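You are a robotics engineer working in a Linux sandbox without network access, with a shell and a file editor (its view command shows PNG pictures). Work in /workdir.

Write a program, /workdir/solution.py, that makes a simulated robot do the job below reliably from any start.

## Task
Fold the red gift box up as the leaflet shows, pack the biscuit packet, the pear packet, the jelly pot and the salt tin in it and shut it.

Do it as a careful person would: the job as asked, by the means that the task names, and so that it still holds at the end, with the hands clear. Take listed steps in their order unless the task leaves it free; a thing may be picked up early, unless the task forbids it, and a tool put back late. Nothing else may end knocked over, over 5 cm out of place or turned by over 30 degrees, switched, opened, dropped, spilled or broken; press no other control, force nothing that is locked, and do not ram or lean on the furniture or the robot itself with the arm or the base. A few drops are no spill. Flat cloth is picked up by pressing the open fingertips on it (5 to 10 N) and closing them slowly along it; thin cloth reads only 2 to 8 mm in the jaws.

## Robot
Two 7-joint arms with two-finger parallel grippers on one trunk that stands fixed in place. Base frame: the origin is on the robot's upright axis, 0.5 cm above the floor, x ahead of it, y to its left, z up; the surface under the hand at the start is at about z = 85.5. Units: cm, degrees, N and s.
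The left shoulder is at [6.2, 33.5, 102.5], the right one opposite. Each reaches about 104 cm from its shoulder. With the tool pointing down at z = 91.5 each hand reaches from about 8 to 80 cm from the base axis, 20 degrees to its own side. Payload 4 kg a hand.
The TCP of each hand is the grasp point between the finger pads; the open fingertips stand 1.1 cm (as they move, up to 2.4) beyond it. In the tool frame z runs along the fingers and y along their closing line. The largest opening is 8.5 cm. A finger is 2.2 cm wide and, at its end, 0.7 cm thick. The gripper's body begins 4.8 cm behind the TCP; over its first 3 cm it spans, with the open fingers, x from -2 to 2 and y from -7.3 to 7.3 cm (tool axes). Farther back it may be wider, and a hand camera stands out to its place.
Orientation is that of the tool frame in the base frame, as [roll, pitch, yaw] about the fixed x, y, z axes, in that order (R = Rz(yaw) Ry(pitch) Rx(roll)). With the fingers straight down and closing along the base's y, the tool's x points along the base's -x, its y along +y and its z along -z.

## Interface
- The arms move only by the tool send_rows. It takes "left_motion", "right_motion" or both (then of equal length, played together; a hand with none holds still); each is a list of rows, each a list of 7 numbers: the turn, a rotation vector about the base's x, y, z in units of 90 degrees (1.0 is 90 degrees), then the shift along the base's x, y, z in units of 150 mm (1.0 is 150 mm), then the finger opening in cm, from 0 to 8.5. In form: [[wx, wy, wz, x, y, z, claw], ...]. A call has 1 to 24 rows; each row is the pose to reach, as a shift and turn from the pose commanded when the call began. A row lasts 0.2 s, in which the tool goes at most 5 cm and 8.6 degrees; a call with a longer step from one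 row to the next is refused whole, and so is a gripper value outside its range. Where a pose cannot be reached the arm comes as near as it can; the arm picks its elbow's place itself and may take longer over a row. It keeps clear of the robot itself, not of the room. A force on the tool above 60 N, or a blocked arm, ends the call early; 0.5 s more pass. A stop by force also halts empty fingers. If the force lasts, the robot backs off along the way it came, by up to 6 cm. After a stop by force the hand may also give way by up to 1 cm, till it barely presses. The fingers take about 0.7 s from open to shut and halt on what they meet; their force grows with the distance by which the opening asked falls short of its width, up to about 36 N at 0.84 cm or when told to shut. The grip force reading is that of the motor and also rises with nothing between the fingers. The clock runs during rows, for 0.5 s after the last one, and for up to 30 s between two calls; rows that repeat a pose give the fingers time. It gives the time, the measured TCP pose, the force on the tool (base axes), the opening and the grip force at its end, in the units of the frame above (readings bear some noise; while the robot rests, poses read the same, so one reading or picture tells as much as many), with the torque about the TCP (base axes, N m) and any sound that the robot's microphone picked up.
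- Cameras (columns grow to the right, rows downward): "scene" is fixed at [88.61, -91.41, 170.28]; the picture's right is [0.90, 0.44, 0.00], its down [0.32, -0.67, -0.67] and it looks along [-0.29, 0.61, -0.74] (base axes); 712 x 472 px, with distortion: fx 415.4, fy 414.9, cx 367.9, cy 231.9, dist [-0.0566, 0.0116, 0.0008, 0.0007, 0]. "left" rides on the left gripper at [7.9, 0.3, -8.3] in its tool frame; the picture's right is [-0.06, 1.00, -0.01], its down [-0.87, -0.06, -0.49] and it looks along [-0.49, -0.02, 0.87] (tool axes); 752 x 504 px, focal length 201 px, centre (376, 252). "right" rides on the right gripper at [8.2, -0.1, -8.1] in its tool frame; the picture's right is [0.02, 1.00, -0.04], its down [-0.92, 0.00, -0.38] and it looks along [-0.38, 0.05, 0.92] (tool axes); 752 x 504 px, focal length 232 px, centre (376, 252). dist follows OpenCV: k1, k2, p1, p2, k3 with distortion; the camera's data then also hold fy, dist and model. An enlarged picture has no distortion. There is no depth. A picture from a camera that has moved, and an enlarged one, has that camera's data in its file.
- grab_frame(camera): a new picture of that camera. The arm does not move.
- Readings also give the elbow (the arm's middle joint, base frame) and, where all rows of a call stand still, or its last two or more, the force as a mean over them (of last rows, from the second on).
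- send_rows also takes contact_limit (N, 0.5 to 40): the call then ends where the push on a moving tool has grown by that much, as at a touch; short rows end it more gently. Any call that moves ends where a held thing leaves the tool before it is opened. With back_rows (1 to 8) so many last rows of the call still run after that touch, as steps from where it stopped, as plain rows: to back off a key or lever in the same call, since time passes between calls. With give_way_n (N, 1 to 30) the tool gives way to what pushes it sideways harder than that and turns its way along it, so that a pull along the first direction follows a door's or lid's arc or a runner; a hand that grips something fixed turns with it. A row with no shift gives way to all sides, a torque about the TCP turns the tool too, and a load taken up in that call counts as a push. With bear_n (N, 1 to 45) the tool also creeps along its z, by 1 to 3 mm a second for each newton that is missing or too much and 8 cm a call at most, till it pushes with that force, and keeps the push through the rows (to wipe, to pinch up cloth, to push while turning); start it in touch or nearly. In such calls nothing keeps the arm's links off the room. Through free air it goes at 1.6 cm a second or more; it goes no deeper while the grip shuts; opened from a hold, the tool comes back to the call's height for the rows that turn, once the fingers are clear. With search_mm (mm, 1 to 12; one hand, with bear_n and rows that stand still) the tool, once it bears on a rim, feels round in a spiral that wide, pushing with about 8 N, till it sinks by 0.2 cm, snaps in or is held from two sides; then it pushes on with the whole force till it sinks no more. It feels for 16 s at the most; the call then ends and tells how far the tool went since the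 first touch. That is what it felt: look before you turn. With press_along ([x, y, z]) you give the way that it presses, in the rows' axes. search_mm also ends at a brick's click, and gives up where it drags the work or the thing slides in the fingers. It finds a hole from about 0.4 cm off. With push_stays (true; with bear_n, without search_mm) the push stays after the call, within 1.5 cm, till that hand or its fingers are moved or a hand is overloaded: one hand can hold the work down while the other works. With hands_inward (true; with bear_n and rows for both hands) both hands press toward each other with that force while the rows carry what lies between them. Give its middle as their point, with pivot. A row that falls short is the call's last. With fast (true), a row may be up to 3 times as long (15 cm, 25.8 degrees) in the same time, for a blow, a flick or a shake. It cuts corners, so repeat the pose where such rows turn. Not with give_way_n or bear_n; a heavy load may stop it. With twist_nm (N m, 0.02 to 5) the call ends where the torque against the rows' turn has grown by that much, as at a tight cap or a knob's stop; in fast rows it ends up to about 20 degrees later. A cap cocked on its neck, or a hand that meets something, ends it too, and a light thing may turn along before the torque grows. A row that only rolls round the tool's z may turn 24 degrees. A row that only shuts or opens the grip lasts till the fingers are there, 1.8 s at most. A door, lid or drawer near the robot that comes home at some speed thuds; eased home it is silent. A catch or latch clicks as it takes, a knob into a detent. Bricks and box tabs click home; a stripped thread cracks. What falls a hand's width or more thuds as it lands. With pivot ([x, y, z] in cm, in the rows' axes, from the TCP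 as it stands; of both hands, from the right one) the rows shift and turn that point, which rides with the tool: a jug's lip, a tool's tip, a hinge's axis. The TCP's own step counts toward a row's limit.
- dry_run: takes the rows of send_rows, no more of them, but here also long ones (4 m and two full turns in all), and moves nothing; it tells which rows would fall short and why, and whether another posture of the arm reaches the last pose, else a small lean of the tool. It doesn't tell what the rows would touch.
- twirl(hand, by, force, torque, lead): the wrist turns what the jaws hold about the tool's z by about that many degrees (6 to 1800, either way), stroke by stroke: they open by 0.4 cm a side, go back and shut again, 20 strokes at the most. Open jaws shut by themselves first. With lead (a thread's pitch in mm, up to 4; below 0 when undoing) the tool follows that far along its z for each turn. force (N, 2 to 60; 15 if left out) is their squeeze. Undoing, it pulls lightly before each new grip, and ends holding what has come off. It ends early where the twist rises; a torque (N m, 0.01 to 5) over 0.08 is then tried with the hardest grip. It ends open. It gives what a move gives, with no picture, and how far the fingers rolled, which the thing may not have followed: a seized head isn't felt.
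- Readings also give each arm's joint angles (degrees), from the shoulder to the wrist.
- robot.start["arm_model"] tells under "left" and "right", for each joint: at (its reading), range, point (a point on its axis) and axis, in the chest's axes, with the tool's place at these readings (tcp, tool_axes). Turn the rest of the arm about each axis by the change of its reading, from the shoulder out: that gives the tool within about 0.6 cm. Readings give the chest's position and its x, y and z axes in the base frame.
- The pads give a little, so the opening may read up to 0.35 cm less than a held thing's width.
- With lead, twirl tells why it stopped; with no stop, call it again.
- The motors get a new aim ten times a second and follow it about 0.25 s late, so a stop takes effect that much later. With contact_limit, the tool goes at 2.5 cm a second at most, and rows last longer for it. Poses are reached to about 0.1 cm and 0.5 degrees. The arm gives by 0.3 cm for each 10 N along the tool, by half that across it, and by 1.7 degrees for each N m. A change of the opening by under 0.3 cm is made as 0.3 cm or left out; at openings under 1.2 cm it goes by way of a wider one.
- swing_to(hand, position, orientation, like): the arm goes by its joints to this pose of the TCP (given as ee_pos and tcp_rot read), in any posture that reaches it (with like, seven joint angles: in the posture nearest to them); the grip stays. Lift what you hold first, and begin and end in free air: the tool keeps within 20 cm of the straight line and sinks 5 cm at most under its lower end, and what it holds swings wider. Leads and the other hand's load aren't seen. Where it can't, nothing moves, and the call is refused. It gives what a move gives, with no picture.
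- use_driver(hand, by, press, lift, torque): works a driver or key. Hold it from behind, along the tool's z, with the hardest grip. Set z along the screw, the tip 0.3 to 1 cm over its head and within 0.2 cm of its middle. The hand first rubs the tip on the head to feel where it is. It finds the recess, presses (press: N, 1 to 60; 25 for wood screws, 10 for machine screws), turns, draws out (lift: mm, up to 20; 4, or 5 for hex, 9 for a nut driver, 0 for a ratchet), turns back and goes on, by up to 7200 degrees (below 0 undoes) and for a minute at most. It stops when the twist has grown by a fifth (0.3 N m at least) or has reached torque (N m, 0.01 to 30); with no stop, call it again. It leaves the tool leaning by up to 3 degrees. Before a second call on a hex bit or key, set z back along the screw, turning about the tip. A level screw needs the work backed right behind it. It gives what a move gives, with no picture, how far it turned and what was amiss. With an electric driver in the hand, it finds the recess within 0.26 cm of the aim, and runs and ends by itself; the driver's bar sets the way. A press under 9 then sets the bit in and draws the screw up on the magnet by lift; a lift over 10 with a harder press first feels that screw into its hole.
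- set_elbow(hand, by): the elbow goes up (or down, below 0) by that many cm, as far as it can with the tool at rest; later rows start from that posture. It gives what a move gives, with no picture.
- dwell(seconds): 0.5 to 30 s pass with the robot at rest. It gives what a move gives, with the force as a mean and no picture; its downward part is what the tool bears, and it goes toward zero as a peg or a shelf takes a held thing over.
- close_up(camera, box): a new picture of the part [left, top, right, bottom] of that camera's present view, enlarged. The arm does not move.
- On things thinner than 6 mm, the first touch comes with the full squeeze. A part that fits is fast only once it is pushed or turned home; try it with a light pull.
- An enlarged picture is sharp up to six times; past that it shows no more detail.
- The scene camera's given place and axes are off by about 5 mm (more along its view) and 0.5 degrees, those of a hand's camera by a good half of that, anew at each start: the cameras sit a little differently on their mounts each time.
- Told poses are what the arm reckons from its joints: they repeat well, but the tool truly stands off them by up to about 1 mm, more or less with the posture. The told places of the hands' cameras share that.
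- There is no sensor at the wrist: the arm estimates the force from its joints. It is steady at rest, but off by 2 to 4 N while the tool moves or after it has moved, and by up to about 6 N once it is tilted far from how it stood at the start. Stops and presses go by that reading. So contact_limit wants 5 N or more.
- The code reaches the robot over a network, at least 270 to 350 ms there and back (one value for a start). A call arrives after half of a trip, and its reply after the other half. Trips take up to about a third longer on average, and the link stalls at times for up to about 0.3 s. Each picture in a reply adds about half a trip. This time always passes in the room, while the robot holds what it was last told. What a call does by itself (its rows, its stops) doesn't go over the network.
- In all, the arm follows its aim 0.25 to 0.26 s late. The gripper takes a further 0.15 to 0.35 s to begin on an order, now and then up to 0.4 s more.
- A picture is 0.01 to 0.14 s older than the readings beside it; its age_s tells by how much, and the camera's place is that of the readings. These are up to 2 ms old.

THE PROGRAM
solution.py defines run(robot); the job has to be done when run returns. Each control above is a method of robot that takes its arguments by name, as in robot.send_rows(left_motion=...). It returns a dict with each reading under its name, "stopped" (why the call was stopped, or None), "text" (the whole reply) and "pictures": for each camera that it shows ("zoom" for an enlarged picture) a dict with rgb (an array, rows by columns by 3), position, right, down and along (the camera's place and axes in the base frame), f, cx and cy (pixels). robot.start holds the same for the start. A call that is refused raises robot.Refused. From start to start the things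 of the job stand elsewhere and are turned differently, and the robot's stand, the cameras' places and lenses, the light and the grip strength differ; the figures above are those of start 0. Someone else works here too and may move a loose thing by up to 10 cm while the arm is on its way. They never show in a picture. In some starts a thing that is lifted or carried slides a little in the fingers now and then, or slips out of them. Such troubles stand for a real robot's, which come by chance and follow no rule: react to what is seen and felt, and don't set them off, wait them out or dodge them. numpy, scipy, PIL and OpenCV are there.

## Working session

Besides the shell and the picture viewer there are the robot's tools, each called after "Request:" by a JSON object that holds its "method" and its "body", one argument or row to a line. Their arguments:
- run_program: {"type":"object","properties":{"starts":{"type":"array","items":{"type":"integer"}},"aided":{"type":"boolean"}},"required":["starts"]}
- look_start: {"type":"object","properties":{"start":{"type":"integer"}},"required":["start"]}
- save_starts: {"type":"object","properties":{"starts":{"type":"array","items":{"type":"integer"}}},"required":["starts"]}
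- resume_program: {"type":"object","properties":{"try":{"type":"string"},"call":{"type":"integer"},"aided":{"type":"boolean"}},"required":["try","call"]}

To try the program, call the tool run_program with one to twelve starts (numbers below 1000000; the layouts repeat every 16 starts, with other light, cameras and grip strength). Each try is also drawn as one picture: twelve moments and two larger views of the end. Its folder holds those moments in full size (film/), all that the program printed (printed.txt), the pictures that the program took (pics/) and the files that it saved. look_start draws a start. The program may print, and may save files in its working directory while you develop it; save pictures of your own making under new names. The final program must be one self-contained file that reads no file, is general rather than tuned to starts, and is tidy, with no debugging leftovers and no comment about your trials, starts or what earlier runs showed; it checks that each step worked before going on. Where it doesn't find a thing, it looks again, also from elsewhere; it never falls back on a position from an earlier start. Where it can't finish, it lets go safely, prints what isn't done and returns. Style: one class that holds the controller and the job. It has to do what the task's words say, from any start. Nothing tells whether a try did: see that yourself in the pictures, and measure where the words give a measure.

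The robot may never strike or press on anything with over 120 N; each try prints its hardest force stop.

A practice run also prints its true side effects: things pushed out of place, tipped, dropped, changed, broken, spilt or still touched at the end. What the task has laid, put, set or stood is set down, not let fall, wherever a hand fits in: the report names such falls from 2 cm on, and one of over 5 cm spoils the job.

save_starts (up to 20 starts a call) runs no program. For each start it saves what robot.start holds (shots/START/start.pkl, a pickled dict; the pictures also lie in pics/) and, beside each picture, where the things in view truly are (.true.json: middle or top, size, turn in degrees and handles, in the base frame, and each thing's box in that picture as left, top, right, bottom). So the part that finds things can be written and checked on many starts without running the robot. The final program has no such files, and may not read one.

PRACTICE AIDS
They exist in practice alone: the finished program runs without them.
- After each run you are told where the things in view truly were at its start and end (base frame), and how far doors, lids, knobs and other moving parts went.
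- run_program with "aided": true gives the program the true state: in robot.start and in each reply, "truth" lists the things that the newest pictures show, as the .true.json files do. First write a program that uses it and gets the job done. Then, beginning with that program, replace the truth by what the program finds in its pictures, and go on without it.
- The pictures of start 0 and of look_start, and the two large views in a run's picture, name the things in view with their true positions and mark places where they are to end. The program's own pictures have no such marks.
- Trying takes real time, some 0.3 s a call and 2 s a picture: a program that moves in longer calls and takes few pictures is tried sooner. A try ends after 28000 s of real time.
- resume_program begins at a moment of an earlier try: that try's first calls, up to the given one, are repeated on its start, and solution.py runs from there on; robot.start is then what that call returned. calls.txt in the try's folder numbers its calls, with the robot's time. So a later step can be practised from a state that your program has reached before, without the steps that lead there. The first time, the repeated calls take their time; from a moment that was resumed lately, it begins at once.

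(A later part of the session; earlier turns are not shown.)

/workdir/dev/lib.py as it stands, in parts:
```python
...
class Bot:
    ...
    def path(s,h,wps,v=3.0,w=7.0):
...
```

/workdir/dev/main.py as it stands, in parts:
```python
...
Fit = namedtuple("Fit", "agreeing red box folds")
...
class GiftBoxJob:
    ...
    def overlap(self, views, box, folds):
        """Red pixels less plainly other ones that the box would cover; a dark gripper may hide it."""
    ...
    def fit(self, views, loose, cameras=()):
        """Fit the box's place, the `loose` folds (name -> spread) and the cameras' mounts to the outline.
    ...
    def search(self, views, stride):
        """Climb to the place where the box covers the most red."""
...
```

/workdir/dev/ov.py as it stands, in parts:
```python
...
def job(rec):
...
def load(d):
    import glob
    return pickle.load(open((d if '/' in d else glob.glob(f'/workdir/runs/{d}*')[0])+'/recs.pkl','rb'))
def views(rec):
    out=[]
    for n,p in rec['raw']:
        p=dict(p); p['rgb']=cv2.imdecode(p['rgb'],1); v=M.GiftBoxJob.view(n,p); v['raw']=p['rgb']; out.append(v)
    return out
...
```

```bash
cd /workdir && ./lg 055_start60 138 152; echo; ./lg 055_start57 129 138; echo; ./lg 055_start56 98 160
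```

```text
138 roll_side l[1.4,13.0,7.2] F[1,2,1] g4.16 D42 LI=4 LO=89 LFE=91 LT=4 LBE=91 box[0.9,0.4,-4.8]t0
139 roll_side l[1.4,8.6,5.0] F[1,3,2] g4.25 D44 LI=10 LT=87 box[0.8,0.2,-4.8]t0
140 roll_side l[0.9,8.3,2.7] F[-1,4,4] g4.28/2.4 D57 LI=30 LT=104 RBE=86 box[0.7,0.1,-3.8]t0
141 roll_side l[1.0,8.6,2.2] F[-1,3,4] g3.47/2.5 D56 LI=41 box[0.7,0.1,-3.8]t0
142 roll_side l[0.9,9.1,2.1] F[-2,4,1] g2.56/1.9 D56 LI=52 box[0.7,0.1,-3.8]t0 !STOP stopped in row 2 (left hand): the held thing left the tool; the comman
143 roll_side l[1.0,9.5,2.2] F[0,2,0] g1.87/1.6 D56 LI=74 LT=90 RO=2 box[0.7,0.1,-3.8]t0 !STOP stopped in row 2 (left hand): the held thing left the tool; the comman
144 roll_side l[1.0,9.7,2.2] F[-1,4,2] g1.24/1.6 D55 LI=94 LT=78 box[0.6,0.1,-3.8]t0
145 roll_side l[1.0,10.0,2.2] F[-3,2,2] g0.76 D55 LI=106 LT=74 box[0.6,0.1,-2.8]t0
146 let_go/grip l[1.0,9.9,2.2] F[-2,2,1] g2.52 D55 LI=96 LFE=90 LT=84 box[0.6,0.1,-2.8]t0
147 roll_side/let_go l[-0.5,9.9,12.0] F[0,2,0] g2.52 D58 BW=88 box[0.6,0.1,-2.8]t0
LOOK [-0.08, -0.08, 0.12] moved [0.7, 0.3, -3.0] []
150 seat_tabs/travel l[1.0,9.7,8.8] F[-2,1,0] g0.0 D55
151 seat_tabs/travel l[1.0,9.7,8.8] F[-3,1,2] g0.0 D55
152 seat_tabs/grip l[1.0,9.7,8.8] F[-3,1,2] g0.0 D55

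129 roll_side l[1.0,8.1,2.6] F[1,-2,-1] g4.28 D57 LT=103 LI=32
130 roll_side l[1.1,8.4,2.1] F[0,-3,-1] g3.38 D56 LFE=91 LI=42 box[0.2,-0.1,-0.4]t0
131 roll_side l[1.1,8.9,2.1] F[-1,-3,-1] g2.63 D56 LI=50 box[0.3,-0.1,-1.4]t0
132 roll_side l[1.0,9.3,2.1] F[0,-1,-2] g2.66/2.1 D56 LT=94 LI=64 RO=3 box[0.3,0.0,-1.4]t0 !STOP stopped in row 2 (left hand): the held thing left the tool; the comman
133 roll_side l[1.0,9.6,2.2] F[0,-2,0] g1.37/3.7 D55 LT=83 LI=88 box[0.3,0.0,-1.4]t0
134 roll_side l[0.9,9.9,2.2] F[-2,0,-1] g0.68 D55 LT=76 LI=105 box[0.3,0.0,-1.4]t0
135 let_go/grip l[1.0,9.9,2.2] F[0,-1,-1] g2.48 D55 LT=84 LI=96 box[0.3,0.0,-1.4]t0
136 roll_side/let_go l[-0.6,9.9,12.0] F[1,-2,-2] g2.48 D58 BW=88 box[0.3,0.0,-1.4]t0
LOOK [-0.1, -0.19, 0.14] moved [0.4, 0.2, -1.5] []

98 travel l[0.0,19.0,10.0] F[0,-1,1] g0.0 D36
LOOK [0.15, -0.04, 0.76] moved [-0.1, -0.0, -0.4] []
101 sweep_ear/travel l[6.2,18.0,8.9] F[0,-1,2] g0.0 D40
102 sweep_ear l[8.6,12.8,3.2] F[-1,-1,2] g0.0 D44
103 sweep_ear/crease l[1.9,11.1,3.4] F[0,9,4] g0.0 D50 LBE=88
104 sweep_ear/crease l[1.9,10.3,3.4] F[-2,2,2] g0.0 D54 RO=2 box[0.2,-0.8,-0.2]t0 !STOP stopped in row 3 (left hand): the force on the tool changed by as much
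105 sweep_ear/crease l[6.2,18.0,8.9] F[-1,0,2] g0.0 D40 box[0.2,-0.8,-0.2]t0
LOOK [-0.02, -0.1, -0.07] moved [0.4, -0.6, -0.2] [('LBE', 90, 88.9)]
108 sweep_ear/travel l[6.2,18.1,8.9] F[-1,-1,2] g0.0 D41
109 sweep_ear l[8.5,12.9,3.2] F[-1,-1,2] g0.0 D44
110 sweep_ear/crease l[1.7,11.0,3.3] F[-2,8,5] g0.0 D51
111 sweep_ear/crease l[1.6,10.9,3.2] F[-2,0,2] g0.0 D52 box[0.1,-0.2,-0.1]t0 !STOP stopped in row 2 (left hand): the force on the tool changed by as much
112 sweep_ear/crease l[6.0,18.0,8.9] F[-1,-1,3] g0.0 D41 box[0.1,-0.2,-0.1]t0
LOOK [-0.01, -0.08, 0.44] moved [0.1, -0.1, -0.5] [('LBE', 90, 88.9)]
115 sweep_ear/travel l[6.0,18.0,8.9] F[0,0,3] g0.0 D42
116 sweep_ear l[8.4,12.8,3.3] F[0,-1,3] g0.0 D45
117 sweep_ear/crease l[1.5,11.0,3.3] F[-3,7,2] g0.0 D51
118 sweep_ear/crease l[1.5,11.0,3.2] F[0,1,2] g0.0 D52 !STOP stopped in row 2 (left hand): the force on the tool changed by as much
119 sweep_ear/crease l[5.9,17.8,9.0] F[1,-2,1] g0.0 D42
LOOK [0.01, -0.12, 0.53] moved [-0.0, 0.0, -0.1] [('LBE', 90, 88.9)]
122 sweep_ear/travel l[6.0,17.9,8.9] F[0,-1,2] g0.0 D42
123 sweep_ear/travel l[6.2,18.0,9.0] F[-1,-1,2] g0.0 D41
124 sweep_ear l[8.5,12.8,3.4] F[-2,0,2] g0.0 D44
125 sweep_ear/crease l[1.7,11.0,3.3] F[-1,5,4] g0.0 D51 LBE=90 RO=0
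126 sweep_ear/crease l[3.1,6.4,3.3] F[-2,1,2] g0.0 D61 LBE=153 LID=-4
128 sweep_ear/crease l[3.7,13.7,9.4] F[-2,-1,1] g0.0 D47 LBE=100
LOOK [0.03, -0.0, 0.26] moved [-0.1, 0.1, 0.3] [('LBE', 90, 100.2)]
131 raise_side/ease r[4.1,-9.1,1.0] F[0,-4,0] g0.2 D28 LBE=91 BW=90 box[-0.3,0.6,1.3]t0
132 raise_side/travel l[-0.4,21.9,12.7] F[0,-2,2] g0.0 D45 LID=-1 box[-0.4,0.7,1.3]t0
133 raise_side/travel l[-0.4,21.9,12.7] F[-1,-2,1] g0.0 D45 box[-0.4,0.7,1.3]t0
134 raise_side r[4.1,-9.5,1.2] F[1,-3,-1] g0.2 D31 RO=14 box[-0.0,0.2,-0.7]t15
135 raise_side/press r[4.1,-9.5,1.0] F[2,-2,10] g0.2 D31 box[-0.0,0.2,-0.7]t15
136 raise_side l[-0.3,21.1,4.8] F[-1,-1,2] g0.0 D42 box[-0.0,0.2,-0.7]t15
137 raise_side/crease l[-0.3,9.6,10.1] F[-1,0,1] g0.0 D53 LFE=96 LO=90 LBE=96 box[-0.0,0.2,-0.7]t14 !STOP stopped in row 20 (left hand): the force on the tool changed by 
138 raise_side/crease l[-1.4,24.5,13.3] F[1,-1,0] g0.0 D44 box[-0.0,0.2,-0.7]t14
139 raise_side/ease r[4.0,-9.5,1.0] F[1,-1,1] g0.2 D31 box[-0.2,0.3,0.3]t15
140 raise_side r[4.2,-9.2,2.0] F[1,-2,0] g0.2 D29 BW=86 RO=3 RBE=87 box[0.3,0.8,-1.7]t5
141 raise_side/press r[3.8,-9.1,0.9] F[1,-2,10] g0.2 D27 BW=92 RO=0 box[-0.1,0.9,-0.7]t0
STANDS True 91.7
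143 slacken_back/press r[3.8,-9.1,1.0] F[2,-2,7] g0.2 D27 box[-0.1,0.9,-0.7]t0
144 slacken_back/ease r[3.8,-9.1,1.0] F[2,-2,1] g0.2 D28 box[-0.1,0.9,-1.7]t0
145 raise_side/slacken_back r[3.9,-9.0,1.1] F[-1,-1,0] g0.2 D30 BW=87 box[-0.2,1.0,-0.7]t0
146 slacken_back/press r[3.9,-9.0,1.1] F[-1,-1,6] g0.2 D29 box[-0.1,0.9,-0.7]t0
147 raise_side/ease r[3.9,-9.0,1.1] F[0,-1,1] g0.2 D30 box[-0.1,0.9,-0.7]t0
148 raise_side/travel l[-0.4,22.0,12.7] F[1,-1,0] g0.0 D45 box[-0.2,1.0,-0.7]t0
149 raise_side/travel l[-0.5,22.0,12.7] F[-1,0,2] g0.0 D45 box[-0.1,0.9,-0.7]t0
150 raise_side r[3.8,-9.4,1.2] F[0,-3,-2] g0.2 D33 LO=44 RO=14 RBE=85 box[0.2,0.8,-3.7]t14
151 raise_side/press r[3.8,-9.4,1.1] F[2,-3,11] g0.2 D32 box[0.2,0.8,-3.7]t14
152 raise_side l[-0.5,21.2,4.8] F[0,0,0] g0.0 D42 box[0.2,0.8,-3.7]t14
153 raise_side/crease l[-0.5,9.7,10.2] F[-1,0,4] g0.0 D52 LFE=100 LO=91 LT=21 LBE=98 box[0.2,0.5,-3.7]t13 !STOP stopped in row 20 (left hand): the force on the tool chang
154 raise_side/crease l[-1.3,24.5,13.1] F[-1,0,2] g0.0 D44 LT=17 box[0.1,0.4,-2.7]t14
155 raise_side/ease r[3.7,-9.4,1.2] F[-2,-3,2] g0.2 D32 box[-0.0,0.7,-2.7]t14
156 raise_side r[3.8,-9.0,1.1] F[-1,-2,1] g0.2 D30 RO=3 box[0.4,1.3,-4.7]t0
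157 raise_side/press r[3.8,-9.0,1.1] F[-2,-1,13] g0.2 D29 box[0.4,1.3,-4.7]t0
STANDS True 88.3
159 raise_side/ease r[3.8,-9.0,1.1] F[-1,-2,4] g0.2 D30 box[0.4,1.3,-4.7]t0
160 raise_side/travel l[-0.4,21.9,12.5] F[-1,-1,2] g0.0 D45 box[0.4,1.3,-4.7]t0
```

```bash
cd /workdir && cat dev/show.py dev/t_loc2.py dev/ov.py; python3 dev/show.py 055_start61 35 41
```

```text
import sys; sys.path.insert(0,'/workdir/dev')
import ov,cv2
imgs=[]
for a in sys.argv[1:]:
    if not a.isdigit(): recs=ov.load(a); continue
    r=next(r for r in recs if r['n']==int(a))
    for v in ov.views(r):
        im=v['raw'].copy(); cv2.putText(im,a,(5,20),0,0.7,(255,255,0),2); imgs.append(im)
ov.sheet(imgs)
from ov import *
import time,multiprocessing as mp
def one(d):
    out=[]
    for r in load(d):
        if r['kind']!='locate' or r['tb'] is None: continue
        vs=[v for v in views(r)]; j=job(r); t=time.time()
        j.locate(vs,r['doubtful']); e=np.r_[j.local(np.r_[r['tb'][:2],0])[:2],r['tb'][2]-j.box[2]]
        fo=[(n,round(j.folds[n]),r['tf'].get(n),n in r.get('fresh',())) for n in r['doubtful']]
        out.append((d,r['n'],''.join(v['name'][0] for v in vs),e,fo,time.time()-t))
    return out
if __name__=='__main__':
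    cv2.setNumThreads(1)
    R=sum(mp.Pool(4).map(one,sys.argv[1].split(',')),[])
    for d,n,c,e,fo,t in R:
        if len(sys.argv)>2 or max(abs(e)/[0.35,0.35,2])>1 or any(b is not None and abs(a-b)>8 for _,a,b,_ in fo): print(d,n,c,e.round(2),fo)
    E=np.array([r[3] for r in R]); print(len(R),'mean',E.mean(0).round(2),'sd',E.std(0).round(2),'t',np.mean([r[5] for r in R]).round(2))
import sys,pickle,types
sys.path.insert(0,'/workdir/dev')
import main as M, numpy as np, cv2
def job(rec):
    j=M.GiftBoxJob.__new__(M.GiftBoxJob)
    j.edges={n:M.edge_points(p[3]) for n,p in M.PANELS.items()}
    for k,v in pickle.loads(pickle.dumps(rec['state'])).items(): setattr(j,k,v)
    if not hasattr(j,'locked'):
        j.locked={'floor'}
        for h in ('left','right'):
            if j.folds[h+' lining']>80: j.locked|={'front','back'}|{f'{h} {k}' for k in ('wall','rim','lining','front ear','back ear')}; j.folds.update(front=89.,back=88.5)
    j.things={k:M.Thing(*v) for k,v in j.things.items()}
    return j
def load(d):
    import glob
    return pickle.load(open((d if '/' in d else glob.glob(f'/workdir/runs/{d}*')[0])+'/recs.pkl','rb'))
def views(rec):
    out=[]
    for n,p in rec['raw']:
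        p=dict(p); p['rgb']=cv2.imdecode(p['rgb'],1); v=M.GiftBoxJob.view(n,p); v['raw']=p['rgb']; out.append(v)
    return out
def draw(j,v,box,folds,col,img=None):
    img=v['raw'].copy() if img is None else img
    cam=j.camera(v)
    for n,(t,s) in j.assemble(box,folds).items():
        pts=j.edges[n][0]@t.T+s
        ok=(pts-cam[0])@cam[1][:,2]>1
        for p in M.project(cam,pts[ok]): cv2.circle(img,tuple(int(x) for x in p),1,col,-1)
    return img
def sheet(imgs,nc=2,name='/workdir/pics/m.png',scale=1):
    while len(imgs)%nc: imgs.append(imgs[0]*0)
    im=np.vstack([np.hstack(imgs[i:i+nc]) for i in range(0,len(imgs),nc)])
    if scale!=1: im=cv2.resize(im,None,fx=scale,fy=scale,interpolation=cv2.INTER_AREA)
    cv2.imwrite(name,im[...,::-1])
if __name__=='__main__':
    imgs=[]
    for a in sys.argv[1:]:
        if not a.isdigit(): recs=load(a); continue
        r=next(r for r in recs if r['n']==int(a)); j=job(r); vs=views(r)
        tf={**j.folds,**r['tf']}
        if r['kind']=='locate': j.locate(vs,r['doubtful'])
        for v in vs:
            im=draw(j,v,j.box,j.folds,(0,255,255))
            cv2.putText(im,a,(5,20),0,0.7,(255,255,0),2); imgs.append(im)
    sheet(imgs)Traceback (most recent call last):
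  File "/workdir/dev/show.py", line 6, in <module>
    r=next(r for r in recs if r['n']==int(a))
StopIteration
```

```bash
cd /workdir && python3 dev/ov.py 055_start61 34 41 055_start56 105 128
```

```text
Traceback (most recent call last):
  File "/workdir/dev/ov.py", line 39, in <module>
    r=next(r for r in recs if r['n']==int(a)); j=job(r); vs=views(r)
StopIteration
```

View /workdir/pics/m.png

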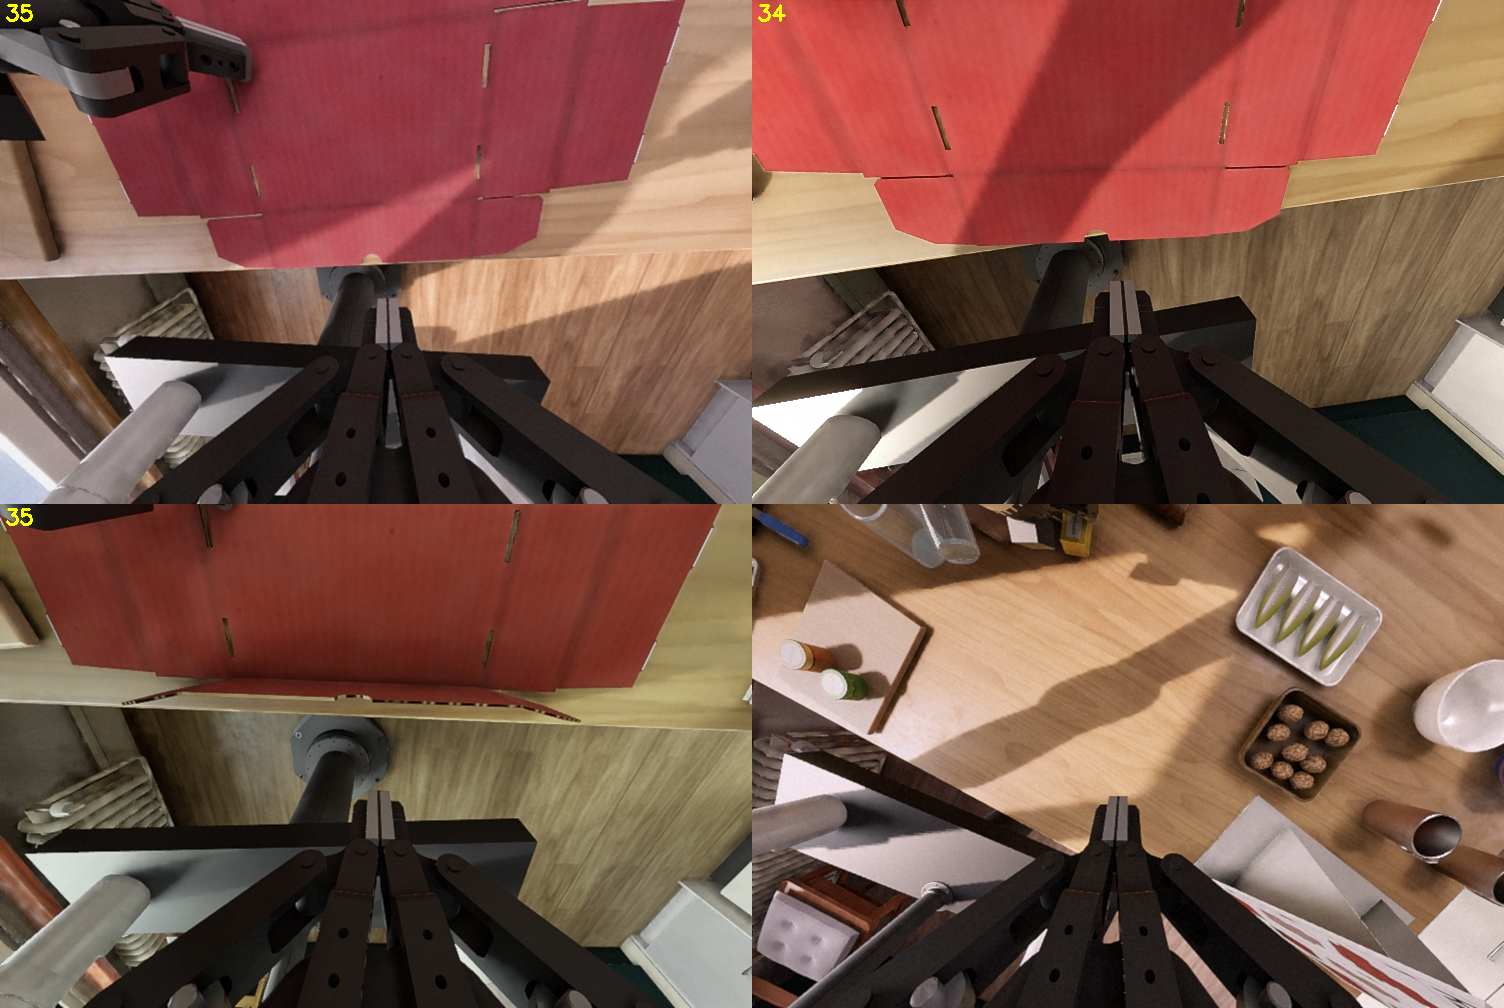

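```bash
cd /workdir && nproc && ls runs | tail -40 | tr '\n' ' ' && cat > dev/t_riv.py <<'E'
from ov import *
import multiprocessing as mp,glob,os
def one(d):
    out=[]
    for r in load(d):
        if r['kind']!='locate' or r['tb'] is None: continue
        vs=views(r); s=job(r); doubtful=r['doubtful']
        expected, elsewhere = dict(s.folds), s.search(vs, 4.0)
        loose = {name: 8.0 if name in doubtful else 2.0 for name in M.PANELS if name not in s.locked}
        def err(f):
            e=np.r_[(f.box-r['tb'][:3])[:2],(f.box[2]-r['tb'][2])/5]
            return round(max([np.abs(e).max()]+[abs(f.folds[n]-r['tf'][n])/20 for n in doubtful if n in r['tf']]),2)
        def attempt(best,box,folds,tag):
            s.box,s.folds=box,dict(folds)
            a,red=sum(s.fit(vs,loose)),s.overlap(vs,s.box,s.folds)
            f=M.Fit(a,red,s.box,{**expected,**{n:s.folds[n] for n in doubtful}})
            if best:
                out.append((os.path.basename(d),r['n'],tag,int(best.agreeing),int(a-best.agreeing),round(red/best.red,3),err(best),err(f)))
                if a<best.agreeing+5 or red<1.005*best.red: return best
            return f
        best=attempt(attempt(None,s.box,expected,''),elsewhere,expected,'else')
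        for name in doubtful:
            trials=[{**best.folds,name:a} for a in expected[name]+np.arange(-120,61,6)]
            best=attempt(best,best.box,max(trials,key=lambda f:s.overlap(vs,best.box,f)-3*abs(f[name]-expected[name])),name)
    return out
if __name__=='__main__':
    cv2.setNumThreads(1)
    D=[os.path.dirname(p) for p in sorted(glob.glob('/workdir/runs/05[0-9]*/recs.pkl'))]
    R=sum(mp.Pool(4).map(one,D,1),[]); pickle.dump(R,open('/workdir/dev/riv.pkl','wb')); print(len(D),len(R))
E
cd dev && time OMP_NUM_THREADS=1 OPENBLAS_NUM_THREADS=1 python3 t_riv.py && python3 -c "
import pickle
R=pickle.load(open('riv.pkl','rb'))
for r in R:
    if abs(r[6]-r[7])>0.3 and (r[5]>1.0 or r[7]<r[6]): print(*r,'BETTER' if r[7]<r[6] else 'worse','acc' if r[4]>=5 and r[5]>=1.005 else '')
"
```

```text
2
042_start0 043_start3 043_start7 044_start16 044_start19 044_start20 044_start30 045_start32 045_start34 045_start35 045_start36 045_start39 045_start42 045_start43 045_start46 046_start32 047_start32 047_start42 048_start42 049_start42 050_start42 051_start42 052_start42 053_start42 054_start32 054_start35 054_start36 054_start46 055_start49 055_start50 055_start53 055_start54 055_start55 055_start56 055_start57 055_start58 055_start59 055_start60 055_start61 055_start63 19 630
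054_start32 35 else 78 -35 1.007 0.07 0.9 worse 
054_start36 391 lid 240 74 1.08 0.92 0.11 BETTER acc
054_start46 50 right back ear 112 9 1.011 2.06 0.22 BETTER acc
055_start54 50 right back ear 105 5 1.011 1.94 0.41 BETTER acc
055_start56 443 else 69 180 3.451 5.08 0.11 BETTER acc
055_start60 50 right back ear 108 8 1.013 1.96 0.26 BETTER acc
055_start61 34 else 66 -44 1.164 5.02 4.3 BETTER 
055_start61 34 front 66 0 1.245 5.02 0.06 BETTER 
055_start61 41 right front ear 49 1 1.018 4.5 0.31 BETTER 
055_start61 87 left front ear 72 2 1.024 4.5 1.69 BETTER 
055_start61 211 else 35 -33 1.105 0.13 10.25 worse 
055_start61 390 lid 116 36 1.179 1.29 0.15 BETTER acc
055_start61 402 lid 107 38 1.173 1.25 0.17 BETTER acc
055_start61 414 lid 112 18 1.189 1.26 0.15 BETTER acc
055_start61 426 lid 120 39 1.188 1.31 0.16 BETTER acc
055_start63 35 else 92 -78 1.058 5.0 4.57 BETTER 
055_start63 35 front 92 15 1.18 5.0 0.11 BETTER acc
055_start63 45 else 93 -77 1.054 4.95 4.56 BETTER 
055_start63 45 front 93 16 1.181 4.95 0.13 BETTER acc
055_start63 55 else 92 -56 1.115 4.97 3.62 BETTER 
055_start63 55 front 92 19 1.181 4.97 0.13 BETTER acc
055_start63 65 else 73 -41 1.067 4.92 4.35 BETTER 
055_start63 65 front 73 45 1.182 4.92 0.1 BETTER acc
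real	0m52.588s
user	1m42.018s
sys	0m0.878s
```

```bash
cd /workdir && for s in 56 59 53 49 55 57; do echo "--- $s"; W=130 ./lg 055_start$s 70 112 | awk '/push_wing_back/{p=1} p' | head -12 | grep -v "travel"; done; cat dev/chk.py | head -70
```

```text
--- 56
95 push_wing_back l[8.6,12.5,11.6] F[-3,1,3] g0.0 D52 LW=-48
97 push_wing_back l[3.2,13.4,11.6] F[-1,-1,3] g0.0 D49 LW=-24
LOOK [0.15, -0.04, 0.76] moved [-0.1, -0.0, -0.4] []
102 sweep_ear l[8.6,12.8,3.2] F[-1,-1,2] g0.0 D44
103 sweep_ear/crease l[1.9,11.1,3.4] F[0,9,4] g0.0 D50 LBE=88
104 sweep_ear/crease l[1.9,10.3,3.4] F[-2,2,2] g0.0 D54 RO=2 box[0.2,-0.8,-0.2]t0 !STOP stopped in row 3 (left hand): the force on
105 sweep_ear/crease l[6.2,18.0,8.9] F[-1,0,2] g0.0 D40 box[0.2,-0.8,-0.2]t0
LOOK [-0.02, -0.1, -0.07] moved [0.4, -0.6, -0.2] [('LBE', 90, 88.9)]
--- 59
94 push_wing_back l[8.6,12.5,11.6] F[-3,3,-1] g0.0 D56 LW=-44 box[0.2,0.0,-0.3]t0
95 push_wing_back/wait RBE=90 box[0.2,0.0,-0.3]t0
96 push_wing_back l[3.3,13.4,11.6] F[0,3,0] g0.0 D54 LW=-22 box[0.2,0.0,-0.3]t0
LOOK [0.15, -0.07, 0.36] moved [0.0, 0.1, -0.7] []
102 sweep_ear l[8.6,12.8,3.2] F[2,1,-1] g0.0 D44
103 sweep_ear/crease l[1.7,11.0,3.2] F[0,11,0] g0.0 D56 LBE=89
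104 sweep_ear/crease l[1.6,10.5,3.2] F[-1,3,0] g0.0 D58 box[-0.1,-0.6,0.4]t0 !STOP stopped in row 3 (left hand): the force on the 
105 sweep_ear/crease l[6.1,17.9,9.0] F[0,3,0] g0.0 D41 box[-0.0,-0.5,0.4]t0
--- 53
96 push_wing_back l[8.5,12.6,11.6] F[0,2,-2] g0.0 D49 LID=-6 LW=-47
98 push_wing_back l[3.2,13.5,11.6] F[1,0,-2] g0.0 D46 LID=-1 LW=-24
LOOK [0.11, -0.04, 0.24] moved [0.0, -0.0, -0.0] []
103 sweep_ear l[8.5,12.8,3.2] F[1,-1,-3] g0.0 D39
104 sweep_ear/crease l[1.9,11.8,3.1] F[1,0,-2] g0.0 D46 LBE=81 !STOP stopped in row 24 (left hand): the force on the tool changed 
105 sweep_ear/crease l[6.1,18.1,8.9] F[3,-1,-4] g0.0 D36
LOOK [0.03, -0.05, -0.02] moved [0.1, 0.0, 0.3] [('LBE', 90, None)]
109 sweep_ear l[8.5,12.9,3.4] F[2,-1,-3] g0.0 D39
--- 49
95 push_wing_back l[8.4,12.6,11.7] F[-2,2,0] g0.0 D55 LW=-41
97 push_wing_back l[3.1,13.4,11.7] F[-1,0,-1] g0.0 D50 LW=-21
LOOK [-0.01, 0.14, -0.02] moved [0.0, -0.3, -0.5] []
102 sweep_ear l[8.5,12.9,3.4] F[-2,-1,-1] g0.0 D56
103 sweep_ear/crease l[1.6,10.6,3.3] F[-1,0,-1] g0.0 D49 LBE=97
104 sweep_ear/crease l[3.1,6.5,3.4] F[-1,0,0] g0.0 D54 LBE=152
106 sweep_ear/crease l[3.6,13.7,9.4] F[-2,0,-1] g0.0 D51 LBE=95
LOOK [-0.01, -0.06, -0.16] moved [0.1, 0.2, 0.1] [('LBE', 89, 94.4)]
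--- 55
107 push_wing_back l[8.6,12.6,11.8] F[-1,1,-2] g0.0 D48 LW=-45 box[0.1,-0.0,-0.4]t2
109 push_wing_back l[3.3,13.5,11.7] F[0,1,0] g0.0 D44 LW=-23
LOOK [0.0, 0.33, 0.09] moved [0.1, -0.4, -0.5] []
--- 57
95 push_wing_back l[8.6,12.5,11.6] F[0,1,-3] g0.0 D53 LW=-44
97 push_wing_back l[3.2,13.4,11.6] F[2,-4,-2] g0.0 D49 LW=-22
LOOK [-0.02, 0.02, 0.65] moved [0.0, 0.0, -0.5] []
103 sweep_ear l[8.6,12.8,3.3] F[0,-3,-1] g0.0 D51
104 sweep_ear/crease l[1.6,10.5,3.2] F[0,-1,-3] g0.0 D49 LBE=97
105 sweep_ear/crease l[3.1,6.4,3.3] F[-1,-1,-2] g0.0 D57 LBE=153
107 sweep_ear/crease l[3.6,13.6,9.3] F[1,-2,-4] g0.0 D48 LBE=90
LOOK [-0.08, -0.0, -0.4] moved [0.1, 0.0, 0.0] [('LBE', 89, 90.5)]
from mock import *
import os
KIN=os.environ.get('KIN','1')=='1'; SKIP=os.environ.get('SKIP','').split(','); Arm.W=np.array(eval(os.environ.get('W','[1]*7')),float)
def handpts(pose,wrist=None):
    h=pose[2]/2; P=[]
    for lo,hi in (([-1.1,h,0],[1.1,h+1.0,3.5]),([-2,h,3.5],[2,h+2.8,7]),([-2.5,0,7],[2.5,min(7.3,h+6),11]),([0,0,9],[9.5,2.5,14]),([-5.5,0,10.4],[4.5,4.5,14.4]),([-4,0,14],[4,4,38])):
        g=np.stack(np.meshgrid(*[np.linspace(a,b,max(2,int((b-a)/3)+1)) for a,b in zip(lo,hi)]),-1).reshape(-1,3); P+=[g,g*[1,-1,1]]
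    return fingertip(pose)+(np.vstack(P)*[1,1,-1])@pose[1].T
def clearance(pose,points):
    h=pose[2]/2; S=(points-fingertip(pose))@pose[1]*[1,1,-1]; S[:,1]=abs(S[:,1])
    d=np.arange(0,12,0.5); wy=np.interp(d+0.25,[0,3.2,5.1,8.8,10,12],[h+0.7,h+1.3,h+3.15,6.3+0.22*h,5.8+0.3*h,4]); wx=np.interp(d,[0,3.4,3.5,8,9,12],[1.1,1.1,2,2,2.5,2.5])
    lo=np.r_[np.c_[-wx,np.where(d<6,h,-9),d],[[2,-9,9],[-5.5,-9,10.4]]]; hi=np.r_[np.c_[wx,wy,d+0.5],[[9.5,2.5,14],[2,2.5,14.4]]]
    g=np.maximum(lo-S[:,None],S[:,None]-hi); box=np.linalg.norm(np.maximum(g,0),axis=2)+np.minimum(g.max(2),0)
    g=np.c_[np.hypot(S[:,0],S[:,1])-4.0,10.4-S[:,2],S[:,2]-38]; cyl=np.linalg.norm(np.maximum(g,0),axis=1)+np.minimum(g.max(1),0)
    return min(box.min(),cyl.min())
def check(n):
    j=sim(n); bad={}
    def note(k,v): bad[k]=max(bad.get(k,-1e9),v)
    ring=np.array([heading(a) for a in range(0,360,15)]); IP={}
    for k,(top,yaw,L) in j.tt.items():
        sl=KINDS[k].slim; sh=ring if sl==1 else ring/np.abs(ring).max(1,keepdims=True)*[1,sl,0]; IP[k]=top+L/2*sh@rotation(UP,yaw).T
    F=j.point([*[(-11,-30.7),(1,-33),(-8,-31),(3,-35),(-16,-22.5),(-17,-26),(-6,-31),(-10,-35),(-24,-21.5),(-5,-33),(7,-32),(-28,-20),(-10,-23.5),(-3,-33),(-2,-37),(-8,-34)][n],0],j.blank)
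    ST=np.array([F+[15*a,-b,25.5*a] for a in np.linspace(0,1,15) for b in range(0,30,2)])
    G=[[(19,17.5),(24,31)],[(9,31)],[(16,26),(18,41)],[(-3,30)],[(16,35)],[(28,17),(32,32)],[(25,27)],[(15.5,18.5),(18.5,29)],[(22,28),(27,36)],[(26,23),(19,37)],[(5,30),(7,41)],[(23,20),(30,34)],[(20,25)],[(20,26),(22,38)],[(6,30),(1.5,42)],[(23,27),(23,39)]][n]
    GL=np.array([j.point([*g,z],j.blank)+3.8*r for g in G for z in (8.7,7,5) for r in ring])
    for t in j.robot.tr:
        h,w,q=t['h'],t['w'],t['q']; k=f"{h[0]}:{w}"; pose=t['cmd'][h]
        if t['e']>0.3: note(k+' ERR',t['e'])
        for i,l in ((0,150),(2,120),(3,143),(4,170),(5,115),(6,170)):
            if abs(q[i])>l: note(k+f' j{i+1}',abs(q[i]))
        if t.get('swing'): note(k+' swing',1)
        hp=handpts(pose); c=clearance(t['cmd'][OTHER[h]],hp)
        if c<1: note(k+' hand',-c)
        if w not in('pick','put','squeeze','carry','set_down'):
            left=[IP[x] for x in IP if x not in t['packed']]
            if left and (c:=clearance(pose,np.vstack(left)))<1: note(k+' item',-c)
        if (c:=clearance(pose,GL))<1.5: note(k+' glass',-c)
        if (c:=clearance(pose,ST))<1.5: note(k+' leaf',-c)
    bs=[];[bs.append(x) for t in j.robot.tr if t['box'] is not None and (x:=np.r_[rotation(UP,-j.blank[2])[:2,:2]@(t['box']-j.blank)[:2],t['box'][2]-j.blank[2]].round().astype(int).tolist())!=(bs[-1] if bs else [0,0,0])]
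    if KIN:
        g={}
        for k,v in bad.items():
            if k.split()[1] not in('hand','item','leaf','glass'): g.setdefault(k.split()[0],[]).append(k.split()[1]+(f'={v:.1f}' if 'ERR' in k else ''))
        return f"{n} t{j.robot.t:.0f} "+' '.join(k+'('+','.join(v)+')' for k,v in list(g.items())[:6])
    bad={k:v for k,v in bad.items() if k.split()[1] in('hand','item','leaf','glass') and k not in SKIP}
    return f"{n} t{j.robot.t:.0f} {bs} "+'; '.join(f'{k} {v:.0f}' if abs(v)>9 else f'{k} {v:.1f}' for k,v in bad.items())
if __name__=='__main__':
    from multiprocessing import Pool
    for r in Pool(2).map(check,eval(sys.argv[1]) if len(sys.argv)>1 else range(16)): print(r.replace(', ',','))
```

```bash
cd /workdir && cat > dev/t_x.py <<'E'
from ov import *
import glob,os
for p in sorted(glob.glob('/workdir/runs/05[45]*/recs.pkl')+glob.glob('/workdir/runs/04[45]*/recs.pkl')):
    R=load(os.path.dirname(p))
    o=[(r['n'],r['tf'].get('back'),r['tf'].get('left back ear'),r['tf'].get('left wall'),round(r['tb'][4],1)) for r in R if r['kind']=='locate' and 'left back ear' in r['doubtful'] and r['tb'] is not None]
    print(p[14:26],[tuple(float(x) if x is not None else x for x in t) for t in o])
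E
cd dev && python3 t_x.py; cd ..; W=130 ./lg 055_start56 66 84; W=130 ./lg 055_start59 106 124
```

```text
044_start16/ [(87.0, 91.7, 93.5, -0.3, 1.0)]
044_start19/ [(88.0, 91.8, 97.1, -0.6, 0.0)]
044_start20/ [(119.0, 91.7, 101.5, -0.0, 0.0)]
044_start30/ [(97.0, 91.7, 97.1, -0.0, 0.0)]
045_start32/ [(105.0, 91.8, 96.0, -0.2, 0.0)]
045_start34/ []
045_start35/ [(85.0, 91.7, 93.7, -0.2, 1.0)]
045_start36/ [(97.0, 91.8, 97.1, 0.0, 0.0)]
045_start39/ [(97.0, 91.7, 101.8, -1.3, 1.0)]
045_start42/ [(85.0, 91.8, 96.3, -1.3, 0.0)]
045_start43/ [(86.0, 91.7, 90.3, -0.0, 0.0)]
045_start46/ [(86.0, 91.8, 96.4, -1.0, 0.0)]
054_start32/ [(104.0, 91.8, 96.9, -0.2, 0.0)]
054_start35/ [(103.0, 91.7, 100.4, -0.4, 1.0)]
054_start36/ [(118.0, 91.7, 101.3, -0.0, 0.0)]
054_start46/ [(115.0, 91.7, 44.1, 0.4, 1.0)]
055_start49/ [(107.0, 91.7, 94.7, -0.3, 1.0)]
055_start50/ [(107.0, 91.8, 96.8, -0.3, 0.0)]
055_start53/ [(106.0, 91.8, 81.3, -0.0, 0.0), (114.0, 91.8, 96.1, 0.0, 0.0)]
055_start54/ [(118.0, 91.6, 90.2, -0.3, 1.0)]
055_start55/ [(119.0, 91.6, 92.3, -0.3, 1.0)]
055_start56/ [(106.0, 91.8, 89.0, 0.6, 0.0), (113.0, 91.8, 88.9, 0.6, 0.0), (120.0, 91.8, 88.9, 0.6, 0.0), (129.0, 91.7, 100.2, 0.6, 0.0)]
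055_start57/ [(108.0, 91.6, 90.5, -0.2, 1.0)]
055_start59/ [(106.0, 91.8, 88.9, 0.1, 0.0), (113.0, 91.8, 89.0, 0.3, 0.0), (121.0, 91.7, 92.5, -0.0, 0.0)]
055_start60/ [(118.0, 91.7, 98.8, -0.0, 0.0)]
055_start61/ [(107.0, 91.7, 98.0, 0.0, 0.0)]
055_start63/ []
66 raise_back r[6.8,-9.9,2.9] F[-3,-4,4] g0.2 D50 BW=30
67 release_ear/grip r[6.7,-9.9,3.4] F[0,-1,-1] g5.99 D50
68 raise_back/release_ear r[6.0,-9.8,8.2] F[0,-1,-1] g5.99 D52
LOOK [-0.03, -0.06, 0.38] moved [-0.2, 0.1, -0.6] [('BW', 29, 29.4)]
72 raise_back/travel r[8.6,-9.9,8.0] F[0,-1,1] g5.99 D67
73 raise_back r[7.2,-9.8,3.2] F[0,-1,1] g5.99 D64
74 raise_back/grip r[6.9,-9.9,2.7] F[0,-2,0] g0.2 D64
75 let_go/ease l[-1.1,4.0,0.8] F[-3,1,10] g0.0 D52
76 raise_back/let_go l[-1.1,6.6,9.2] F[-3,0,2] g0.0 D53
77 park/travel l[-7.0,24.0,15.9] F[0,-2,1] g0.0 D48
78 raise_back r[4.0,-9.9,2.3] F[0,-3,5] g0.2 D29 BW=89 RBE=89
79 raise_back/press r[4.0,-9.9,2.1] F[-2,-3,28] g0.2 D28 BW=92
STANDS True 91.8
LOOK [0.03, 0.0, 0.33] moved [-0.0, 0.0, -0.9] []
83 sweep_ear/travel l[-12.1,13.4,9.3] F[1,1,0] g0.0 D51
84 sweep_ear l[-10.3,11.3,1.7] F[0,0,-1] g0.0 D50
LOOK [0.01, -0.07, 0.16] moved [0.1, -0.4, 0.2] [('LBE', 90, None)]
108 sweep_ear/travel l[6.2,17.9,9.0] F[0,4,-1] g0.0 D41
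109 sweep_ear l[8.6,12.8,3.3] F[0,3,0] g0.0 D44
110 sweep_ear/crease l[1.7,11.0,3.3] F[-3,11,2] g0.0 D56
111 sweep_ear/crease l[1.5,11.0,3.3] F[-1,7,-1] g0.0 D57 box[-0.2,-0.1,-0.8]t0 !STOP stopped in row 2 (left hand): the force on th
112 sweep_ear/crease l[6.1,17.8,9.0] F[-1,1,-1] g0.0 D41 box[-0.2,-0.1,-0.8]t0
LOOK [-0.0, -0.08, -0.43] moved [-0.2, -0.1, -0.4] [('LBE', 90, None)]
115 sweep_ear/travel l[6.1,17.8,9.0] F[0,1,-2] g0.0 D41 LBE=52 RO=0
116 sweep_ear l[8.6,12.7,3.3] F[0,4,-2] g0.0 D44
117 sweep_ear/crease l[1.6,10.3,3.4] F[0,3,-1] g0.0 D56 LBE=100
118 sweep_ear/crease l[3.2,6.3,3.4] F[0,3,-2] g0.0 D66 LBE=155 LID=-5
120 sweep_ear/crease l[3.6,13.4,9.3] F[0,2,-1] g0.0 D50 LBE=92
LOOK [0.01, -0.05, 0.44] moved [-0.2, 0.1, 0.1] [('LBE', 89, 92.5)]
123 raise_side/ease r[4.4,-9.4,0.9] F[0,-2,3] g0.2 D33 BW=90 box[-0.0,0.4,0.4]t0
124 raise_side/travel l[-0.3,21.8,12.7] F[1,1,-3] g0.0 D46 LID=-1 box[0.2,0.4,0.4]t0
```

```bash
cd /workdir && for s in 055_start54 055_start60 054_start46 055_start58 055_start49 055_start55 055_start56; do echo "-- $s"; W=150 ./lg $s 43 60 | grep -E "right_back_ear|RBE" | head -10; done
```

```text
-- 055_start54
46 raise_right_back_ear/pry r[8.4,-16.7,0.0] F[-1,-10,7] g0.0 D56 box[0.4,0.0,-0.9]t0
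47 raise_right_back_ear/pry r[8.4,-15.3,3.8] F[2,-6,3] g0.0 D57 RBE=41 box[0.4,0.0,-0.9]t0
48 raise_right_back_ear/crease r[8.5,-14.8,4.1] F[0,0,0] g0.0 D57 RBE=50 box[0.4,0.0,-0.9]t0 !STOP stopped in row 2 (right hand): the force on the too
49 raise_right_back_ear/crease r[8.2,-10.0,11.5] F[1,0,0] g0.0 D61 box[0.4,0.0,-0.9]t0
LOOK [0.43, 0.14, -0.84] moved [-0.0, -0.1, -0.1] [('RBE', 51, 50.3)]
53 raise_right_back_ear/pry r[8.2,-16.0,0.0] F[2,-3,3] g0.0 D56 box[0.4,0.1,-0.8]t0
54 raise_right_back_ear/pry r[8.2,-15.4,0.0] F[2,-4,4] g0.0 D56 box[0.4,0.1,-0.8]t0
55 raise_right_back_ear/pry r[8.2,-14.8,0.0] F[2,-3,4] g0.0 D56 box[0.4,0.1,-0.8]t0
56 raise_right_back_ear/pry r[8.2,-14.3,0.1] F[1,-4,4] g0.0 D56 RBE=58 box[0.4,0.1,-0.8]t0
57 raise_right_back_ear/pry r[8.1,-12.9,3.8] F[2,-1,0] g0.0 D57 RBE=71 box[0.4,0.1,-0.8]t0
-- 055_start60
46 raise_right_back_ear/pry r[8.3,-16.7,0.0] F[-1,-10,4] g0.0 D53 box[0.2,0.1,-0.3]t0
47 raise_right_back_ear/pry r[8.3,-15.2,3.8] F[-1,-7,2] g0.0 D54 RBE=42 box[0.2,0.2,-0.3]t0
48 raise_right_back_ear/crease r[8.3,-14.5,4.3] F[0,0,1] g0.0 D54 RBE=53 box[0.2,0.2,-0.3]t0 !STOP stopped in row 3 (right hand): the force on the too
49 raise_right_back_ear/crease r[8.2,-10.1,11.5] F[-1,0,-1] g0.0 D57 RBE=50 box[0.2,0.2,-0.3]t0
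LOOK [0.26, 0.24, -0.38] moved [-0.0, -0.1, 0.1] [('RBE', 49, 49.7)]
53 raise_right_back_ear/pry r[8.2,-16.0,-0.0] F[-1,-4,5] g0.0 D53 box[0.3,0.2,-0.4]t0
54 raise_right_back_ear/pry r[8.2,-15.4,0.0] F[-1,-4,5] g0.0 D52 box[0.3,0.2,-0.4]t0
55 raise_right_back_ear/pry r[8.2,-14.8,0.0] F[-1,-4,5] g0.0 D52 box[0.3,0.2,-0.4]t0
56 raise_right_back_ear/pry r[8.2,-14.3,-0.0] F[-2,-4,5] g0.0 D52 RBE=57 box[0.3,0.2,-0.4]t0
57 raise_right_back_ear/pry r[8.2,-12.9,3.8] F[-1,-2,-1] g0.0 D54 RBE=70 box[0.3,0.2,-0.4]t0
-- 054_start46
45 raise_right_back_ear/pry r[8.3,-16.6,0.0] F[0,-7,5] g0.0 D56
46 raise_right_back_ear/pry r[8.3,-16.6,0.0] F[1,-10,5] g0.0 D56
47 raise_right_back_ear/pry r[8.3,-15.0,3.9] F[0,-6,4] g0.0 D57 RBE=43
48 raise_right_back_ear/crease r[8.3,-14.4,4.3] F[0,2,-1] g0.0 D57 RBE=53 !STOP stopped in row 3 (right hand): the force on the tool changed by as muc
49 raise_right_back_ear/crease r[8.2,-10.1,11.5] F[0,0,-2] g0.0 D61 RBE=49
LOOK [0.21, 0.07, -0.98] moved [-0.1, 0.1, 0.5] [('RBE', 48, 48.7)]
53 raise_right_back_ear/pry r[8.3,-16.0,0.0] F[-1,-1,3] g0.0 D56 box[0.2,0.1,-1.0]t0
54 raise_right_back_ear/pry r[8.2,-15.3,0.0] F[0,-3,2] g0.0 D56 box[0.2,0.1,-1.0]t0
55 raise_right_back_ear/pry r[8.2,-14.7,0.0] F[-1,-1,3] g0.0 D56 RBE=53 box[0.2,0.1,-1.0]t0
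56 raise_right_back_ear/pry r[8.2,-14.0,0.0] F[0,-2,3] g0.0 D56 RBE=61 box[0.2,0.1,-1.0]t0
-- 055_start58
45 raise_right_back_ear/pry r[8.3,-16.6,0.0] F[-1,-11,10] g0.0 D46
46 raise_right_back_ear/pry r[8.3,-15.2,3.8] F[0,-8,6] g0.0 D48 RBE=41
47 raise_right_back_ear/crease r[8.4,-14.6,4.1] F[2,-1,-1] g0.0 D48 RBE=29 !STOP stopped in row 2 (right hand): the force on the tool changed by as mu
48 raise_right_back_ear/crease r[8.2,-10.0,11.4] F[2,1,1] g0.0 D54
LOOK [0.15, -0.02, -0.58] moved [-0.2, 0.1, 0.8] [('RBE', 90, 28.6)]
52 raise_right_back_ear/pry r[8.3,-16.0,0.0] F[1,-3,6] g0.0 D46
53 raise_right_back_ear/pry r[8.3,-16.0,0.0] F[2,-12,7] g0.0 D46
54 raise_right_back_ear/pry r[8.2,-14.2,3.8] F[0,1,2] g0.0 D48 RBE=57
55 raise_right_back_ear/crease r[8.2,-7.0,2.3] F[3,1,1] g0.0 D51 RBE=152
57 raise_right_back_ear/crease r[8.2,-15.1,9.0] F[0,1,1] g0.0 D50 RBE=90
-- 055_start49
45 raise_right_back_ear/pry r[8.3,-16.6,0.0] F[0,-14,8] g0.0 D43
46 raise_right_back_ear/pry r[8.3,-15.2,3.8] F[0,-9,6] g0.0 D45 RBE=41
47 raise_right_back_ear/crease r[8.3,-6.9,2.3] F[0,-2,3] g0.0 D48 RBE=153
49 raise_right_back_ear/crease r[8.2,-15.1,9.0] F[1,0,0] g0.0 D48 RBE=90
LOOK [0.06, -0.13, -0.35] moved [0.1, 0.1, 0.2] [('RBE', 91, 90.5)]
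-- 055_start55
45 raise_right_back_ear/pry r[8.3,-16.6,0.0] F[-1,-8,5] g0.0 D59 box[0.2,0.2,-0.6]t0
46 raise_right_back_ear/pry r[8.3,-16.6,0.0] F[-1,-12,5] g0.0 D59 box[0.2,0.2,-0.6]t0
47 raise_right_back_ear/pry r[8.4,-15.1,3.9] F[-1,-7,3] g0.0 D61 RBE=42 box[0.2,0.2,-0.6]t0
48 raise_right_back_ear/crease r[8.3,-7.0,2.2] F[0,-2,-1] g0.0 D62 RBE=152 box[0.2,0.2,-0.6]t0
50 raise_right_back_ear/crease r[8.2,-15.1,9.0] F[-1,-1,-1] g0.0 D63 RBE=90 box[0.2,0.2,-0.6]t0
LOOK [0.12, 0.13, -0.48] moved [0.1, 0.0, -0.1] [('RBE', 90, 90.0)]
-- 055_start56
46 raise_right_back_ear/pry r[8.2,-16.7,0.0] F[2,-11,4] g0.0 D57
47 raise_right_back_ear/pry r[8.2,-15.2,3.7] F[-2,-5,2] g0.0 D58 RBE=43
48 raise_right_back_ear/crease r[8.2,-6.9,2.3] F[0,-1,0] g0.0 D56 RBE=153
50 raise_right_back_ear/crease r[8.2,-15.1,9.0] F[1,-1,-2] g0.0 D60 RBE=91
LOOK [0.1, -0.03, -0.28] moved [0.0, 0.1, -0.1] [('RBE', 91, 90.8)]
```

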